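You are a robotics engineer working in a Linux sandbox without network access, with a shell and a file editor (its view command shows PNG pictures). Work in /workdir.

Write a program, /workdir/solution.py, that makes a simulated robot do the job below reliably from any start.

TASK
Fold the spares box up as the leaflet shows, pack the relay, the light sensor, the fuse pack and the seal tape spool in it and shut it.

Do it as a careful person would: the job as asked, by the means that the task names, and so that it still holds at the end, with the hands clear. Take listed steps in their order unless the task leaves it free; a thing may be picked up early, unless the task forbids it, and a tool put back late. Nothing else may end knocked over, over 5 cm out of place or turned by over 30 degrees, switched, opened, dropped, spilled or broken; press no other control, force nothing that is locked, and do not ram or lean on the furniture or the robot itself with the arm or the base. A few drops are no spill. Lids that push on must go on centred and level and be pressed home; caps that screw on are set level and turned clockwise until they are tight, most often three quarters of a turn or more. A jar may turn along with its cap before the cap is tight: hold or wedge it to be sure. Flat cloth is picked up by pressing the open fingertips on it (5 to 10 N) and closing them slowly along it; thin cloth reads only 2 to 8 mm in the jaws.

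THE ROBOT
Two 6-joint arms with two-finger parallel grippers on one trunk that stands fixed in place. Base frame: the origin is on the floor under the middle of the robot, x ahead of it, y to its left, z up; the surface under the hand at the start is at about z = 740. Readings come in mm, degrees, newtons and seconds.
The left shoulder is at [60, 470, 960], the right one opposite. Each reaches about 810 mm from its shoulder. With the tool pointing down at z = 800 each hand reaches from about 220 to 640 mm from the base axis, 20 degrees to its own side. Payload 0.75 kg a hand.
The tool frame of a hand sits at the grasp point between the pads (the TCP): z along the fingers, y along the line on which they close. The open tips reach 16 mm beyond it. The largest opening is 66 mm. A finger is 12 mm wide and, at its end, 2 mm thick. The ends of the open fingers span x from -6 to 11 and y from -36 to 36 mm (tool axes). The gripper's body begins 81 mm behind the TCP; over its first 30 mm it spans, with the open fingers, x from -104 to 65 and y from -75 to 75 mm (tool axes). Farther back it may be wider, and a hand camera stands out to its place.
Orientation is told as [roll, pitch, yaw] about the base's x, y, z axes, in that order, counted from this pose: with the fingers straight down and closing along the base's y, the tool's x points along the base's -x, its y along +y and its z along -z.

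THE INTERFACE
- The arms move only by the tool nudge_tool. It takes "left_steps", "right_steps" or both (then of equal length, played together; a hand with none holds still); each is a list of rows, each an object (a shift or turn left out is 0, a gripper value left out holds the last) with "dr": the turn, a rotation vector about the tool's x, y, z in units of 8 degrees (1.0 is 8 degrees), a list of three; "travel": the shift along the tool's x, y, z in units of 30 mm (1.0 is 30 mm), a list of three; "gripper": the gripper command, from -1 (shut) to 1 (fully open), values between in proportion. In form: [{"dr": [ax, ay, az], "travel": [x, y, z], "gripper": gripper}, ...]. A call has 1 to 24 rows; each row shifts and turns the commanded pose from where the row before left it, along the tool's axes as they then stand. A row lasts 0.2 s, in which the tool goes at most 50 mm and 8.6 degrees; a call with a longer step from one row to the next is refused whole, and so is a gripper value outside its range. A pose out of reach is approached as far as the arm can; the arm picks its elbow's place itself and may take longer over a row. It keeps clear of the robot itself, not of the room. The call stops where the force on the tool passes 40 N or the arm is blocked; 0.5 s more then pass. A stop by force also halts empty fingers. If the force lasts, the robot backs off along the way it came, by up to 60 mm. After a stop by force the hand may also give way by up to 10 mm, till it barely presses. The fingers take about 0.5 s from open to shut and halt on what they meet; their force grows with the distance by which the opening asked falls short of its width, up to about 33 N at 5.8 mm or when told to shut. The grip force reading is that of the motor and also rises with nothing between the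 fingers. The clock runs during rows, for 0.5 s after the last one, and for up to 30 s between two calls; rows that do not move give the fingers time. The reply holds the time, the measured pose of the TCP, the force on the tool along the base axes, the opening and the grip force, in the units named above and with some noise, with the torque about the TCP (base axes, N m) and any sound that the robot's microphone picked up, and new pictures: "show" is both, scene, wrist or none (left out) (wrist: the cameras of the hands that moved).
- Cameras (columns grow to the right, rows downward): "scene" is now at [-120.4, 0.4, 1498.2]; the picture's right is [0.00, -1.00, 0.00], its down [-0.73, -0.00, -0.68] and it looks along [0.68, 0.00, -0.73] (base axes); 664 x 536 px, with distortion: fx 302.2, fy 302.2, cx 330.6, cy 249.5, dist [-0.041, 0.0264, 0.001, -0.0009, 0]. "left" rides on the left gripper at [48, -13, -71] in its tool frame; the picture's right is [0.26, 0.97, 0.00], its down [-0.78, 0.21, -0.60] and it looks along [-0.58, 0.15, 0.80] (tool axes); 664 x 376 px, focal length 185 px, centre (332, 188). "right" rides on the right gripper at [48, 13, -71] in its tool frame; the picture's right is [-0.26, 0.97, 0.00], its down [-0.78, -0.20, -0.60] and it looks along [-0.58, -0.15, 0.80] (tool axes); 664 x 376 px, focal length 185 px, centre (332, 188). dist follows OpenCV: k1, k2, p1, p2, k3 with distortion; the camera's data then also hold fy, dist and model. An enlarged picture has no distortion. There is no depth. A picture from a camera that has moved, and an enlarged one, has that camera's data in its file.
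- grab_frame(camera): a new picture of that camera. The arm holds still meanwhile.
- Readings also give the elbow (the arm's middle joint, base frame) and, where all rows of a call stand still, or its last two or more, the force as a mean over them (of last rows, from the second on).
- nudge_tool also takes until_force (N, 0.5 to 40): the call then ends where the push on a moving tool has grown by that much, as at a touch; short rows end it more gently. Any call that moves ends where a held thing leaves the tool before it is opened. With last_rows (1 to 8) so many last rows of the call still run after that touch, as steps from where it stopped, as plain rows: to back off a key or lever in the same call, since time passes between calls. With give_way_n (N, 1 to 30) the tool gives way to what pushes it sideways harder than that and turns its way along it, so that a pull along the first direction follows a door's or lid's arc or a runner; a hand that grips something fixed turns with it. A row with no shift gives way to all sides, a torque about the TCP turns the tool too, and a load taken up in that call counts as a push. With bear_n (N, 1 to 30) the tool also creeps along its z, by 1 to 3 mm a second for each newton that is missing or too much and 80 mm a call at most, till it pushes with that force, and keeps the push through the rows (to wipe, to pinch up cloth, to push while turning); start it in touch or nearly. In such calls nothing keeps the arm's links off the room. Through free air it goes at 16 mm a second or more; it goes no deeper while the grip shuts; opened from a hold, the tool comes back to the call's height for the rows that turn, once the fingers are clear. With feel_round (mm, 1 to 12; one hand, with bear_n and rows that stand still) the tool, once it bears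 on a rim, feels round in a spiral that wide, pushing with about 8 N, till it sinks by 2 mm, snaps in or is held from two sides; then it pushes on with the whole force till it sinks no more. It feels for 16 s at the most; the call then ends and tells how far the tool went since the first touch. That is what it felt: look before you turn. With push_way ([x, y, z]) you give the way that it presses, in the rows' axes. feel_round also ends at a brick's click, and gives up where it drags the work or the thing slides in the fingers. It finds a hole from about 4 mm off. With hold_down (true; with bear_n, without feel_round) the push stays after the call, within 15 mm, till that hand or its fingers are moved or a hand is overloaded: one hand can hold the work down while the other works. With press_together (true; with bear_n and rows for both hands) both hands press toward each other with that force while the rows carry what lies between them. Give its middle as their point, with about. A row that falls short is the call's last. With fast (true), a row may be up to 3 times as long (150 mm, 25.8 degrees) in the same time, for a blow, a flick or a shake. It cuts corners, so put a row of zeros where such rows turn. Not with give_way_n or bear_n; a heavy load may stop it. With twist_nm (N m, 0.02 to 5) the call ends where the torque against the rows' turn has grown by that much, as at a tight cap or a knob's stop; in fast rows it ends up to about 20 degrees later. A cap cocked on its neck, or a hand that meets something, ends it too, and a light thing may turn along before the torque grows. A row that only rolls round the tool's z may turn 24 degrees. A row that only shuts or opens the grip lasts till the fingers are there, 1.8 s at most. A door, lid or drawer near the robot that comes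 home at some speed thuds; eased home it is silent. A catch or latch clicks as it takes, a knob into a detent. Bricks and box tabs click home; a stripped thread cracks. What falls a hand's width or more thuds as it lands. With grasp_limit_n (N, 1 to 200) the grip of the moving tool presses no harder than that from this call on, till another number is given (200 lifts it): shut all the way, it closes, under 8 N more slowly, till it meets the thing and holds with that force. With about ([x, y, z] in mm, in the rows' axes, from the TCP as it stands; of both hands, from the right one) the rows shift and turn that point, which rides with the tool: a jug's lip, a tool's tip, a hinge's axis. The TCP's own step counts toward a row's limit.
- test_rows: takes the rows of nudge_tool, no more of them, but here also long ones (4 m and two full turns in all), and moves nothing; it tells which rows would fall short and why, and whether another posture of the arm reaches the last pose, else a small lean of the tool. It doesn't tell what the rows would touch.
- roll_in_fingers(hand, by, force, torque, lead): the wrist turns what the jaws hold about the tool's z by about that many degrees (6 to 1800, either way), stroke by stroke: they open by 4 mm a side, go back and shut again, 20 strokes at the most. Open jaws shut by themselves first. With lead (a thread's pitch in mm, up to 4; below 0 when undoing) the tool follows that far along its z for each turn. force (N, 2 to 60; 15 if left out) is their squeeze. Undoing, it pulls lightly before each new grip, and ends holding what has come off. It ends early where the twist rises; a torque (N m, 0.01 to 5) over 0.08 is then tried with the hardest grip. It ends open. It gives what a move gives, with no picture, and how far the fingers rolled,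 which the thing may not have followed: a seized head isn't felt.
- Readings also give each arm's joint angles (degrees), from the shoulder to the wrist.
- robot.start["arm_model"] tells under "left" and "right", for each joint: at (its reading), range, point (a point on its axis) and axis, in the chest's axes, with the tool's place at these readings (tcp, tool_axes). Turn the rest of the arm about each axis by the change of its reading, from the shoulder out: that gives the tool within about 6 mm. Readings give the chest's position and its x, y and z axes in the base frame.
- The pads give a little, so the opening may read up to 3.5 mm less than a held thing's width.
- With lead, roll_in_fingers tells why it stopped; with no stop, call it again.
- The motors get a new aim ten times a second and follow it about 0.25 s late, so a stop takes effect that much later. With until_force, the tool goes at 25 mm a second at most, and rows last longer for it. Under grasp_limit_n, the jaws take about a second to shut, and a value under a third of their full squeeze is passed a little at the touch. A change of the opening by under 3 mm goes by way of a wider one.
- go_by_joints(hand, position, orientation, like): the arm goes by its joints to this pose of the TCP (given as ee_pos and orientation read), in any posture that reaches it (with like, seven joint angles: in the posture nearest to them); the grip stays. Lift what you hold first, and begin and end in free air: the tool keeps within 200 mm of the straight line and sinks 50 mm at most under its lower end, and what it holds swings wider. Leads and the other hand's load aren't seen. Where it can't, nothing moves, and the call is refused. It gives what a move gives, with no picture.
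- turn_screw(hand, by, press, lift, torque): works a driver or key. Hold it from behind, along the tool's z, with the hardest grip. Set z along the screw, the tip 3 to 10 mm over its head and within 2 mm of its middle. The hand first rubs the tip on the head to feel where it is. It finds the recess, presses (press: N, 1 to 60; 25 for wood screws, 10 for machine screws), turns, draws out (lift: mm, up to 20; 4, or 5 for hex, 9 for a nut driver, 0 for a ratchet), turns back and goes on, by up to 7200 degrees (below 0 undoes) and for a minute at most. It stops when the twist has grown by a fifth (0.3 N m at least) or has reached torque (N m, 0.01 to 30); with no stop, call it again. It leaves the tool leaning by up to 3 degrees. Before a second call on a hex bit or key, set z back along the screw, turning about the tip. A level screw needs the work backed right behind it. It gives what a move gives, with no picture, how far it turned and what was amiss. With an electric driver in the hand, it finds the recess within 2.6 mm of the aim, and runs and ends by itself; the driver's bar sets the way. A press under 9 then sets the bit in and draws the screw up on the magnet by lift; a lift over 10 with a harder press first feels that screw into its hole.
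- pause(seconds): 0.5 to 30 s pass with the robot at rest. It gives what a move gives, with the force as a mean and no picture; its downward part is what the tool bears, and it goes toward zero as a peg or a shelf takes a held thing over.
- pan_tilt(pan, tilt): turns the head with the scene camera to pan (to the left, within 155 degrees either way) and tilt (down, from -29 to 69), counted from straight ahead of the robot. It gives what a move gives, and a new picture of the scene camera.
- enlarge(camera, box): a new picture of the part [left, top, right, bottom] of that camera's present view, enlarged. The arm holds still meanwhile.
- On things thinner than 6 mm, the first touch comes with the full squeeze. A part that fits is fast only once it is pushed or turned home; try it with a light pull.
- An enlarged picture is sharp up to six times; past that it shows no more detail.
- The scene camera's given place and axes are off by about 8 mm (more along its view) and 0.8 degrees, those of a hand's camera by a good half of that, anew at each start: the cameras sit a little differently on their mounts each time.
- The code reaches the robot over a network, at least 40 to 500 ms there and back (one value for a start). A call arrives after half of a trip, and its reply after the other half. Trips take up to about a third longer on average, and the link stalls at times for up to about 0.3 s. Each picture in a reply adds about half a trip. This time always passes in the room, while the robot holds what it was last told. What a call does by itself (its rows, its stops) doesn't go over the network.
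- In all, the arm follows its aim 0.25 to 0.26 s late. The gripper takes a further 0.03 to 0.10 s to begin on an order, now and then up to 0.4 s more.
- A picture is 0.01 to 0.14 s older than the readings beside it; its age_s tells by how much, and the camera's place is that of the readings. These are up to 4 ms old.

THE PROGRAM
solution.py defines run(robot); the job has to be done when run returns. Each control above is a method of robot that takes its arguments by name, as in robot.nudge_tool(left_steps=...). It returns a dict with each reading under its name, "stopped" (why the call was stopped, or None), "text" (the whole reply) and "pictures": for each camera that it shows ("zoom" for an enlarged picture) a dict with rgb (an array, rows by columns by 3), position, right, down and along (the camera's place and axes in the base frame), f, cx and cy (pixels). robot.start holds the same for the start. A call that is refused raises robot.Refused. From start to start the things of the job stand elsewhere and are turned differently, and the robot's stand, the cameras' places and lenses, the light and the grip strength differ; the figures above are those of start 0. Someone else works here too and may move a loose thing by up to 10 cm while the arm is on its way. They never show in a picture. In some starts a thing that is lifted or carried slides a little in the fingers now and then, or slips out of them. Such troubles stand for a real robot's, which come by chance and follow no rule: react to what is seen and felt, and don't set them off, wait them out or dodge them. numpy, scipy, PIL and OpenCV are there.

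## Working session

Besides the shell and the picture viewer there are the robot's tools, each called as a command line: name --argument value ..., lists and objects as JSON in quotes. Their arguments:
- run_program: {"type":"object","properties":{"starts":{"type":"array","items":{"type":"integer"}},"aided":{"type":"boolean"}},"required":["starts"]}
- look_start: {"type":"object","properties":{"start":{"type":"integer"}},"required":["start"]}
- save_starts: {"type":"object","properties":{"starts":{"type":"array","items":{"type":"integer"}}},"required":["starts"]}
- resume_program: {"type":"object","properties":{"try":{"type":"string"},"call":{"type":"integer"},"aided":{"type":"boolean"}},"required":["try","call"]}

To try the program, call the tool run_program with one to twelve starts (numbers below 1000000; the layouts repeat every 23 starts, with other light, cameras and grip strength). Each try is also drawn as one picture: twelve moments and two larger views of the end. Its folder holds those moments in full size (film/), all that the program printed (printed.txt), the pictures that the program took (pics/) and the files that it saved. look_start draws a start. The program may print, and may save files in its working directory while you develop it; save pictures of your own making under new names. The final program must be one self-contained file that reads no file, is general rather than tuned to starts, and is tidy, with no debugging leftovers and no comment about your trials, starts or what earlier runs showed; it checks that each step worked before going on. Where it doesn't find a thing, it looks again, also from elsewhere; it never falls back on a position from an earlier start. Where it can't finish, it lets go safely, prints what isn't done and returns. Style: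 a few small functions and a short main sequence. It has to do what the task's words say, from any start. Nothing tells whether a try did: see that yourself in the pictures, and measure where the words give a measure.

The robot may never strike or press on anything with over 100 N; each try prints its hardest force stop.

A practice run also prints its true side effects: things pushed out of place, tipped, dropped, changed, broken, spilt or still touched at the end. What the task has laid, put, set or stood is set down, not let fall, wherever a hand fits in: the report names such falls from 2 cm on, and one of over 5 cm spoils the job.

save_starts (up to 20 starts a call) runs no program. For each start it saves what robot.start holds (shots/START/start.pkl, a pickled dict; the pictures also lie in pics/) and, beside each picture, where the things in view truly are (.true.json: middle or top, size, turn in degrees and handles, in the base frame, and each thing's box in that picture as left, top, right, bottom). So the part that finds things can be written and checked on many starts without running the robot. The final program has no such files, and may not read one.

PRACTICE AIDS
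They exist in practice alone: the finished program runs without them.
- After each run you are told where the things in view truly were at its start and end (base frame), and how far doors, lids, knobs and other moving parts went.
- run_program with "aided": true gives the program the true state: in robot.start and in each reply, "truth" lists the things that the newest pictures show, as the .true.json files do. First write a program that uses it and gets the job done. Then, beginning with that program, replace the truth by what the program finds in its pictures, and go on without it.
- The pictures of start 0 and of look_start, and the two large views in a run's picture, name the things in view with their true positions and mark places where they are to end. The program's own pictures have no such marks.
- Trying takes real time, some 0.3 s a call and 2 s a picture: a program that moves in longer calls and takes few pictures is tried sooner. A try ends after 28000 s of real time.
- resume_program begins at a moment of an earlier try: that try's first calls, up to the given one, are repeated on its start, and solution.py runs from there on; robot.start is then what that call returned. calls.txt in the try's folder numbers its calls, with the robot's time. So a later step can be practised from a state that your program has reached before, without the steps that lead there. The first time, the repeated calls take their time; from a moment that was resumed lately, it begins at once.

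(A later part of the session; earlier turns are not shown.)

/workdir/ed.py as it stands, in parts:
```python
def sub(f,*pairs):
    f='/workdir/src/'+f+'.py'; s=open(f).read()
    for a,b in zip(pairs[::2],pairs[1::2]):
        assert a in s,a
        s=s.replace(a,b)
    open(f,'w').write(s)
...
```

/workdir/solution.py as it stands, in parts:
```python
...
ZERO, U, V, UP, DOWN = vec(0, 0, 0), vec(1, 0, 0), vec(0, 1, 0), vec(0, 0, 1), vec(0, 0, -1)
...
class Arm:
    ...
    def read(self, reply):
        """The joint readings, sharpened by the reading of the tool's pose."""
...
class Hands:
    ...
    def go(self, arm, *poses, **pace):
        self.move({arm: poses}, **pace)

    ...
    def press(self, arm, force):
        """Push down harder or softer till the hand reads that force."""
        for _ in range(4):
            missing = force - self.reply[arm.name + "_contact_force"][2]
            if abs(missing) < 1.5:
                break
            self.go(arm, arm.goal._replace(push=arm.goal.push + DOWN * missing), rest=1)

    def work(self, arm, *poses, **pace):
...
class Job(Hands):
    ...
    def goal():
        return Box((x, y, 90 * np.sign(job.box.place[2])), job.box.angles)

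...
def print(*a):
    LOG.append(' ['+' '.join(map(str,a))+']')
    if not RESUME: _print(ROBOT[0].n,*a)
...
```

```bash
cd /workdir && cat ed.py mk.sh && grep -n "job.press(" src/c.py && cat src/b.py
```

```text
def sub(f,*pairs):
    f='/workdir/src/'+f+'.py'; s=open(f).read()
    for a,b in zip(pairs[::2],pairs[1::2]):
        assert a in s,a
        s=s.replace(a,b)
    open(f,'w').write(s)
def block(f,start,end,new):
    f='/workdir/src/'+f+'.py'; s=open(f).read(); a=s.index(start); b=s.index(end,a) if end else len(s)
    open(f,'w').write(s[:a]+new+s[b:])
#!/bin/bash
# mk.sh [plain | run call 'python steps'] ; env STOP
cd /workdir; cat src/a.py src/b.py src/c.py > solution.py
[ "$1" == plain ] && sed -i "/^ *#D /d" solution.py && exit
python3 - "$@" <<'P'
import sys,glob,pickle,base64,os,re
s=open('solution.py').read()
s=re.sub(r'^( *)#D (.*)$',r'\1\2',s,flags=re.M)+open('src/dev.py').read()
if os.environ.get('STOP'): s+=f"STOP={os.environ['STOP']!r}\n"
if os.environ.get("INJECT"): s+="INJECT=1\n"
if os.environ.get("TRIES"): s+=f"TRIES={os.environ['TRIES']}\n"
if len(sys.argv)>1:
    f=open(glob.glob(f'runs/{sys.argv[1]}*/states.pkl')[0],'rb')
    while True:
        S=pickle.load(f)
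        if S['n']==int(sys.argv[2]): break
    s+=f"RESUME=pickle.loads(base64.b64decode({base64.b64encode(pickle.dumps(S))!r}))\ndef steps(job):\n    "+sys.argv[3].replace('\\n','\n    ')+'\n'
open('solution.py','w').write(s)
P
225:    job.press(arm, force)
516:    job.press(arm, 35)
534:        job.press(job.back, 18)
# ---------------------------------------------------------------- the box and the spares

def strip(v0, v1, half0, half1=None):
    """Corners of a panel that lies across the blank, its hinge first."""
    half1 = half1 or half0
    return [(-half0, v0), (half0, v0), (half1, v1), (-half1, v1)]


def blank_panels():
    """Each panel's parent and its corners on the flat blank, its hinge first."""
    panels = {"floor": (None, strip(-71.6, 71.6, 86.6)),
              "front wall": ("floor", strip(-71.6, -119.6, 85.5)),
              "wall top": ("front wall", strip(-119.6, -126.4, 83.7)),
              "inner wall": ("wall top", strip(-126.4, -173.7, 83.7, 81)),
              "back wall": ("floor", strip(71.6, 119.6, 85.5)),
              "lid": ("back wall", strip(119.6, 252.7, 82)),
              "flap": ("lid", strip(252.7, 291.7, 76.8, 65.7))}
    for end, sign in ("near", 1), ("far", -1):
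        side = end + " side"
        for name, parent, corners in (
                ("side", "floor", [(86.6, -68.2), (86.6, 68.2), (134.6, 68.2), (134.6, -68.2)]),
                ("front ear", side, [(132.5, -68.2), (90.5, -68.2), (90.5, -128.5), (122, -128.5), (132.5, -109.7)]),
                ("back ear", side, [(132.5, 68.2), (90.5, 68.2), (90.5, 123), (122, 123), (132.5, 103.4)]),
                ("wing", "lid", [(82, 245), (82, 126.4), (95, 132), (109, 148), (122, 171), (122, 229.7)])):
            panels[f"{end} {name}"] = parent, [(u * sign, v) for u, v in corners]
    return {name: (parent, np.array([(u, v, 1.5) for u, v in corners]))
            for name, (parent, corners) in panels.items()}


def edges_of(corners):
    """Start, end and outward normal of each edge of a flat panel."""
    for a, b in zip(corners, np.roll(corners, -1, 0)):
        normal = np.cross(b - a, UP) / norm(b - a)
        yield a, b, normal * np.sign(normal @ (a - corners.mean(0)))


def on_blank(point):
    return any(cv2.pointPolygonTest(np.float32(corners[:, :2]), tuple(point[:2]), False) > 0
               for _, corners in PANELS.values())


PANELS = blank_panels()
HINGES = {name: np.cross(UP, next(edges_of(corners))[2]) for name, (_, corners) in PANELS.items()}
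CUTS = {name: np.array([edge for edge in edges_of(corners) if not on_blank((edge[0] + edge[1]) / 2 + edge[2])])
        .reshape(-1, 3, 3) for name, (_, corners) in PANELS.items()}


class Box:
    """Where the box lies (x, y and the bearing of its v axis) and how far each fold is turned."""

    def __init__(self, place, angles=None):
        self.place = vec(*place[:2], wrap(place[2]))
        self.angles = dict(angles or dict.fromkeys(PANELS, 0.))
        self.origin = vec(*self.place[:2], TABLE)
        v = turn(UP, self.place[2]) @ U
        self.axes = np.stack([np.cross(v, UP) * -np.sign(v[1]), v, UP], 1)

    def point(self, u, v, w=0):
        return self.origin + self.axes @ vec(u, v, w)

    def spot(self, place):
        """Box coordinates of a place on the table."""
        return (vec(*place[:2], TABLE) - self.origin) @ self.axes

    def panels(self):
        """For each panel the matrix and shift that take it from the flat blank into the room."""
        placed = {None: (self.axes, self.origin)}
        for name, (parent, corners) in PANELS.items():
            matrix, shift = placed[parent]
            folded = matrix @ turn(HINGES[name], self.angles[name])
            placed[name] = folded, shift + (matrix - folded) @ corners[0]
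        del placed[None]
        return placed

    def pose(self, point, z, x=DOWN, push=ZERO, gap=0, finger=ZERO, edge=None):
        """The pose that puts the lower corner of the fingertips at a point in box coordinates.

        With finger, it is the inner face of the finger on that side; edge picks another spot
        along the fingertip's width.
        """
        axes = tool_axes(self.axes @ z, self.axes @ x)
        if edge is None:
            edge = 5 if abs(axes[2, 0]) < .1 else 11 if axes[2, 0] < 0 else -1
        offset = vec(edge, np.sign(axes[:, 1] @ self.axes @ finger) * gap / 2, 0)
        return Pose(self.point(*point) - axes @ offset, axes, self.axes @ push, gap)

    def distance(self, other):
        """How far the blank's ends lie from those of another box."""
        return max(norm(self.point(0, v) - other.point(0, v)) for v in (-100, 200))


def block(length, width, height):
    return np.array([(x * length / 2, y * width / 2, z * height) for x in (-1, 1) for y in (-1, 1) for z in (0, 1)])


def disc(diameter, height):
    return np.array([turn(UP, a) @ vec(diameter / 2, 0, height) for a in range(0, 360, 15)])


# Hue range and shape of the coloured part, width in the jaws and place (u, v) in the box.
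Spare = namedtuple("Spare", "name hues shape width slot")
SPARES = (Spare("relay", (10, 28), block(33, 27, 21), 27, (0, -19)),
          Spare("light sensor", (205, 235), block(45, 30, 18), 30, (-44, -12)),
          Spare("fuse pack", (115, 160), block(50, 32, 19), 32, (44, -13)),
          Spare("seal tape spool", (-12, 9), disc(50, 17), 50, (-6, 35)))


# ---------------------------------------------------------------- seeing

def best_fit(score, start, spread):
    """The values near start at which score is highest."""
    for scale in 1, .15:
        simplex = start + np.vstack([0 * spread, np.diag(spread * scale)])
        start = minimize(lambda x: -score(x), start, method="Nelder-Mead",
                         options={"initial_simplex": simplex, "xatol": .1, "fatol": np.inf}).x
    return start


class View:
    """A picture, its camera's place and what its colours tell."""

    def __init__(self, picture, camera=None):
        self.position, self.axes = camera or (
            picture["position"], np.stack([picture[k] for k in ("right", "down", "along")], 1))
        self.focal, self.centre = picture["f"], vec(picture["cx"], picture["cy"])
        rgb = picture["rgb"].astype(np.float32)
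        pale = rgb.min(2)
        rgb /= np.median(rgb[pale >= np.percentile(pale, 90)], 0)
        hue, self.saturation, self.value = cv2.split(cv2.cvtColor(rgb, cv2.COLOR_RGB2HSV))
        self.hue = (hue + 60) % 360 - 60
        self.warmth = cv2.GaussianBlur(rgb[..., 0] - rgb[..., 2], (0, 0), .8)
        # self.card is 1 on card, -1 on the table and 0 on anything else; self.cuts marks thin dark lines.
        card = np.clip((self.saturation - .18) / .1, -1, 1)
        other = (card > 0) & ((self.hue < 27) | (self.hue > 55))
        lit = np.clip((self.value - np.where(card > 0, .2, .42)) / .1, 0, 1)
        self.card = np.float32(np.where(other, 0, card) * lit)
        self.shades = np.log(self.value[self.card > .5])
        around = cv2.morphologyEx(self.value, cv2.MORPH_CLOSE, np.ones((9, 9)))
        self.cuts = cv2.GaussianBlur((around - self.value) / (around + .2), (0, 0), 1.2) - .08

    def pixels(self, points, camera=None):
        position, axes = camera or (self.position, self.axes)
        seen = (points - position) @ axes
        return seen[..., :2] / np.maximum(seen[..., 2:], 1) * self.focal + self.centre

    def spot(self, pixel, height=0):
        """The point at a height above the table that a pixel shows."""
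        ray = self.axes @ vec(*(pixel - self.centre) / self.focal, 1)
        return self.position + ray * (TABLE + height - self.position[2]) / ray[2]

    def fine(self, points):
        """Pixels in the sixteenths that OpenCV draws with."""
        return np.int32(np.round(self.pixels(points) * 16))

    def cover(self, solids):
        """The mask of the pixels that some convex solids cover."""
        mask = np.zeros(self.card.shape, np.uint8)
        for corners in solids:
            cv2.fillConvexPoly(mask, cv2.convexHull(self.fine(corners)), 1, shift=4)
        return mask

    def match(self, box):
        """How well a box's outline and its dark cut edges agree with the picture."""
        slabs, lines = [], np.zeros(self.card.shape, np.uint8)
        for name, (matrix, shift) in box.panels().items():
            corners = PANELS[name][1] @ matrix.T + shift
            slabs.append(np.vstack([corners + matrix[:, 2] * 1.5, corners - matrix[:, 2] * 1.5]))
            cuts = CUTS[name] @ matrix.T
            facing = cuts[:, 2] @ (self.position - corners[0]) > .2 * norm(self.position - corners[0])
            cv2.polylines(lines, list(self.fine(cuts[facing, :2] + shift)), False, 1, shift=4)
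        return np.vdot(self.card, self.cover(slabs)) + 12 * np.vdot(self.cuts, lines)

    def shading(self, box):
        """How well the card's brightness is explained by giving each panel one shade."""
        faces = [PANELS[name][1] @ matrix.T + shift for name, (matrix, shift) in box.panels().items()]
        labels = np.zeros(self.card.shape, np.uint8)
        for i in np.argsort([face.mean(0) @ vec(-.1, 0, 1) for face in faces]):
            cv2.fillConvexPoly(labels, self.fine(faces[i]), int(i + 1), shift=4)
        labels = labels[self.card > .5]
        return (np.bincount(labels, self.shades) ** 2 / np.maximum(np.bincount(labels), 1)).sum()

    def likeness(self, box):
        return self.match(box) + self.shading(box)

    def fit_place(self, box, spread):
        place = best_fit(lambda x: self.match(Box(x, box.angles)), box.place, vec(1, 1, .35) * spread)
        return Box(place, box.angles)

    def fit_folds(self, box, names):
        """The box with the named folds turned alike to where they match best."""
        def turned(angle):
            return Box(box.place, {**box.angles, **dict.fromkeys(names, angle)})
        rough = max(range(-45 if "ear" in names[0] else 0, 150, 3), key=lambda a: self.likeness(turned(a)))
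        return max([box] + [turned(rough + d) for d in range(-2, 3)], key=self.likeness)

    def fit_lid(self, box):
        """The box with its place, back wall and lid fitted together, from open to shut."""
        def posed(x):
            return Box(x[:3], {**box.angles, "back wall": x[3], "lid": x[4]})
        return max((posed(best_fit(lambda x: self.match(posed(x)), vec(*box.place, *angles), vec(12, 12, 5, 10, 10)))
                    for angles in ((90, 90), (70, 70), (45, 45), (15, 0))), key=self.likeness)

    def fit_box(self, box, folds=()):
        """The box as this picture shows it; folds are groups of panels that may have turned."""
        for names in folds:
            box = self.fit_folds(box, names)
        box = self.fit_place(box, 12)
        for names in folds:
            box = self.fit_folds(box, names)
        return self.fit_place(box, 2) if folds else box

    def agreement(self, box):
        """The share of the box's plainly seen outline area that is card in the picture."""
        mask = self.cover(PANELS[name][1] @ matrix.T + shift for name, (matrix, shift) in box.panels().items())
        return np.vdot(self.card > 0, mask * 1.) / max(np.vdot(np.abs(self.card) > 0, mask * 1.), mask.sum() / 3, 1)

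    def blobs(self, hues):
        """Convex masks of the patches in a range of hues; near the card's hue they have to be more vivid."""
        vivid = self.saturation > np.interp(self.hue, (21, 25, 60, 100), (.3, .5, .5, .25))
        colour = (self.hue > hues[0]) & (self.hue < hues[1]) & (self.value > .2) & vivid
        colour = cv2.morphologyEx(np.uint8(colour), cv2.MORPH_CLOSE, np.ones((5, 5)))
        hulls = map(cv2.convexHull, cv2.findContours(colour, cv2.RETR_EXTERNAL, cv2.CHAIN_APPROX_SIMPLE)[0])
        return [cv2.fillConvexPoly(np.zeros_like(colour), hull, 1) for hull in hulls if cv2.contourArea(hull) > 30]

    def find(self, spare, near=None):
        """x, y and bearing of a spare on the table or in the box, or None."""
        ground = np.where(self.saturation > .2, (abs(self.hue - 40) < 15) & (self.value > .12), self.value > .3)
        best, found = .15, None
        for blob in self.blobs(spare.hues):
            spot = self.spot(np.argwhere(blob).mean(0)[::-1], 12)
            if 180 < spot[0] < 800 and abs(spot[1]) < 560 and (near is None or norm(spot[:2] - near[:2]) < 130):
                size = blob.sum() / max(self.cover([spare.shape + vec(*spot[:2], TABLE)]).sum(), 1)
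                around = ground[cv2.dilate(blob, np.ones((13, 13))) > blob].mean()
                cut_off = blob.sum() > blob[1:-1, 1:-1].sum()
                merit = min(size, 1 / size) * min(around / .6, 1) / (3 if cut_off else 1)
                if merit > best:
                    best, found = merit, (blob, spot)
        return found and self.fit_spare(spare, *found)

    def fit_spare(self, spare, blob, spot):
        evidence = cv2.GaussianBlur(np.float32(np.where(blob, 1, -np.clip(self.value * 3, .3, 1))), (0, 0), 1)

        def score(x):
            return np.vdot(evidence, self.cover([spare.shape @ turn(UP, x[2]).T + vec(*x[:2], TABLE)]))
        return max((best_fit(score, vec(*spot[:2], angle), vec(4, 4, 20)) for angle in (0, 45, 90, 135)), key=score)

    def bright(self, xs, ys):
        """Whether the points of a grid at the table's height are as bright as the table."""
        column, row = self.pixels(np.array([[(x, y, TABLE) for y in ys] for x in xs], float)).transpose(2, 0, 1)
        return map_coordinates(self.value, [row, column], order=1, mode="nearest") > .45

    def table_edges(self):
        """The least x at which the table is seen right across the middle, and the y of its left edge."""
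        near = self.bright(range(150, 400), range(-200, 201, 10)).mean(1) > .9
        beyond = self.bright(range(350, 600, 5), range(300, 520)).mean(0) < .4
        return 150 + np.argmax(near), 300 + np.argmax(np.r_[beyond, True])

    def aim(self, box):
        """Turn the camera till the box's outline roughly matches the picture."""
        axes = self.axes

        def score(x):
            self.axes = axes @ turn(x)
            return self.match(box)
        self.axes = axes @ turn(best_fit(score, ZERO, vec(4, 4, 4)))

    def edges_near(self, pixels, across, reach):
        """Where card gives way to table on lines across some pixels, and which of these finds are clear."""
        def sample(image, at):
            return map_coordinates(image, [at[..., 1], at[..., 0]], order=1, mode="nearest")

        offsets = np.arange(-reach - 2, reach + 2.1, .5)
        profile = sample(self.warmth, pixels[:, None] + offsets[:, None] * across[:, None])
        drop = profile[:, :-4] - profile[:, 4:]
        peak = drop[:, 1:-1].argmax(1) + 1
        before, top, after = (drop[np.arange(len(drop)), peak + d] for d in (-1, 0, 1))
        fraction = np.clip((before - after) / np.minimum(before - 2 * top + after, -1e-6) / 2, -1, 1)
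        edge = pixels + (offsets[peak + 2] + fraction / 2)[:, None] * across
        unhidden = sample(self.value, edge + 7 * across) > .7 * sample(self.value, edge - 3 * across)
        inside = (edge > 3).all(1) & (edge < np.subtract(self.warmth.shape[::-1], 4)).all(1)
        return edge, (top > .06) & unhidden & inside

    def fit_blank(self, box):
        """The camera's place that fits the flat blank's edges in the picture, and its covariance.

        Returns None if too little of the outline is found.
        """
        points, normals = BLANK_RIM @ box.axes.T + box.origin, BLANK_NORMALS @ box.axes.T

        def seen(x, points):
            return self.pixels(points, shifted(self.position, self.axes, x))

        def misses(y):
            return np.r_[((seen(y, points) - edge) * across).sum(1)[good], (y - x) * .02]

        x = np.zeros(6)
        for reach in 30, 15, 8, 4, 3:
            start = seen(x, points)
            across = (seen(x, points + np.cross(normals, UP)) - start) @ vec((0, -1), (1, 0))
            across *= np.sign(((seen(x, points + normals) - start) * across).sum(1))[:, None]
            across /= norm(across, axis=1)[:, None] + 1e-9
            edge, good = self.edges_near(start, across, reach)
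            if good.sum() < 70:
                return None
            fit = least_squares(misses, x, loss="cauchy", f_scale=reach / 6)
            x = fit.x
        if (np.abs(fit.fun[:-6]) < 1).mean() < .8:
            return None
        return shifted(self.position, self.axes, x), np.linalg.inv(fit.jac.T @ fit.jac)


def shifted(position, axes, x):
    """A camera shifted along and turned about its own axes; a unit of turn is 1 mm at 300 mm."""
    return position + axes @ x[:3], axes @ turn(np.degrees(x[3:] / 300))


def blank_rim():
    """Points on the upper edge of the flat blank's outline, and its outward normals there."""
    rim = [(a + (b - a) * s / norm(b - a) + UP * 1.5, normal)
           for name, cuts in CUTS.items() for a, b, normal in cuts
           if not on_blank((a + b) / 2 + 8 * normal) and not ("wing" in name and min(a[1], b[1]) < 170)
           for s in np.arange(3, norm(b - a) - 2.9, 4)]
    return np.array([(p, n) for p, n in rim if not (p[1] < -170 and 28 < abs(p[0]) < 67)]).transpose(1, 0, 2)


BLANK_RIM, BLANK_NORMALS = blank_rim()
```

```bash
cd /workdir && python3 - <<'P'
from ed import *
sub('a','''        for _ in range(4):
            missing = force - self.reply[arm.name + "_contact_force"][2]
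            if abs(missing) < 1.5:
                break
            self.go(arm, arm.goal._replace(push=arm.goal.push + DOWN * missing), rest=1)
''','''        for _ in range(5):
            missing = force - self.reply[arm.name + "_contact_force"][2]
            if abs(missing) < 1.5:
                break
            self.go(arm, arm.goal._replace(push=arm.goal.push + DOWN * min(missing, 2 + missing / 2)), rest=1)
''')
sub('c','job.press(arm, 35)','job.press(arm, 34)')
P
./mk.sh plain && awk 'length>118{print FILENAME": "FNR": "length}' solution.py; wc solution.py; python3 -m pyflakes solution.py 2>&1 | head; grep -n "#" solution.py | cut -c1-150; tail -20 solution.py
```

```text
 1584  9128 71009 solution.py
python3.13: No module named pyflakes
29:# ---------------------------------------------------------------- geometry
74:# The point between the fingertips, the tool's axes, the force to exert and the jaws' opening.
95:# ---------------------------------------------------------------- arms
101:    GIVE = vec(.9, .3, .3, 1.5, .5, 4) / 1000     # degrees per N mm
103:    TIP = vec(0, 0, 16)                           # fingertips, from the robot's grasp point
105:    # The outermost points of the gripper's body, its camera and the wrist, from the fingertips.
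114:        self.errors = np.zeros(15)   # joint offsets, camera shift, camera turn, base shift
393:# ---------------------------------------------------------------- the box and the spares
492:# Hue range and shape of the coloured part, width in the jaws and place (u, v) in the box.
500:# ---------------------------------------------------------------- seeing
524:        # self.card is 1 on card, -1 on the table and 0 on anything else; self.cuts marks thin dark lines.
728:        self.station = None   # x and y at which the box is worked on, and how far it may lie from there
831:# ---------------------------------------------------------------- calibration
833:# Bearing, tilt and roll of the hand, and how far it stands back from and above the blank's middle.
923:# ---------------------------------------------------------------- holding and sliding the box
1008:# ---------------------------------------------------------------- creasing flat panels
1012:# A panel, the arm that folds it, a point on its hinge, the way to its edge and its width; the way
1013:# the fingers lean along the hinge, by how much, and outwards; the angle to which it is overbent,
1014:# and for how many seconds; and u, v and tilt of the other hand's hold.
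1112:# ---------------------------------------------------------------- ears and front wall
1259:# ---------------------------------------------------------------- packing
1422:# ---------------------------------------------------------------- the lid
1532:# ---------------------------------------------------------------- the job
        fold_lid_panel(job, Crease(end + " wing", job.back, vec(82 * sign, 205, 0), out=U * sign, width=40, along=-V,
                                   lean=38, splay=12, top=160, wait=8, spot=(0, 150, 42)), least=87)
    fold_lid_panel(job, Crease("flap", job.back, vec(35, 252.7, 0), out=V, width=39, along=-U,
                               lean=22, splay=12, top=135, wait=2, spot=(-25, 150, 45)), least=68)
    job.station = 425, 10 if job.front.side > 0 else min(-10, job.table_side - 400), 30


def run(robot):
    job = Job(robot)
    try:
        calibrate(job)
        fold_tray(job)
        pack_spares(job)
        fold_lid(job)
        check_spares(job)
        start_lid(job)
        shut(job)
        print("The box is folded, packed and shut.")
    except (Unfinished, Trouble) as why:
        print(f"Not done: {why}, and the steps after it.")
```

```bash
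cd /workdir && python3 - <<'P'
import ast,re,collections
s=open('solution.py').read(); t=ast.parse(s)
names=collections.Counter(re.findall(r'[A-Za-z_]\w*',s))
defs=set()
for n in ast.walk(t):
    if isinstance(n,(ast.FunctionDef,ast.ClassDef)): defs.add(n.name)
    elif isinstance(n,ast.alias): defs.add(n.asname or n.name)
    elif isinstance(n,ast.Name) and isinstance(n.ctx,ast.Store): defs.add(n.id)
    elif isinstance(n,ast.Attribute) and isinstance(n.ctx,ast.Store): defs.add(n.attr)
print([d for d in defs if names[d]<2])
# unused locals / args per function
for f in ast.walk(t):
    if isinstance(f,ast.FunctionDef):
        st={n.id for n in ast.walk(f) if isinstance(n,ast.Name) and isinstance(n.ctx,ast.Store)}|{a.arg for a in f.args.args}
        ld={n.id for n in ast.walk(f) if isinstance(n,ast.Name) and isinstance(n.ctx,ast.Load)}
        u=st-ld-{'_','self'}
        if u: print(f.name,u)
P
cp solution.py sol_plain_1.py
```

```text
['run']
act {'calibrated'}
act {'laid'}
```

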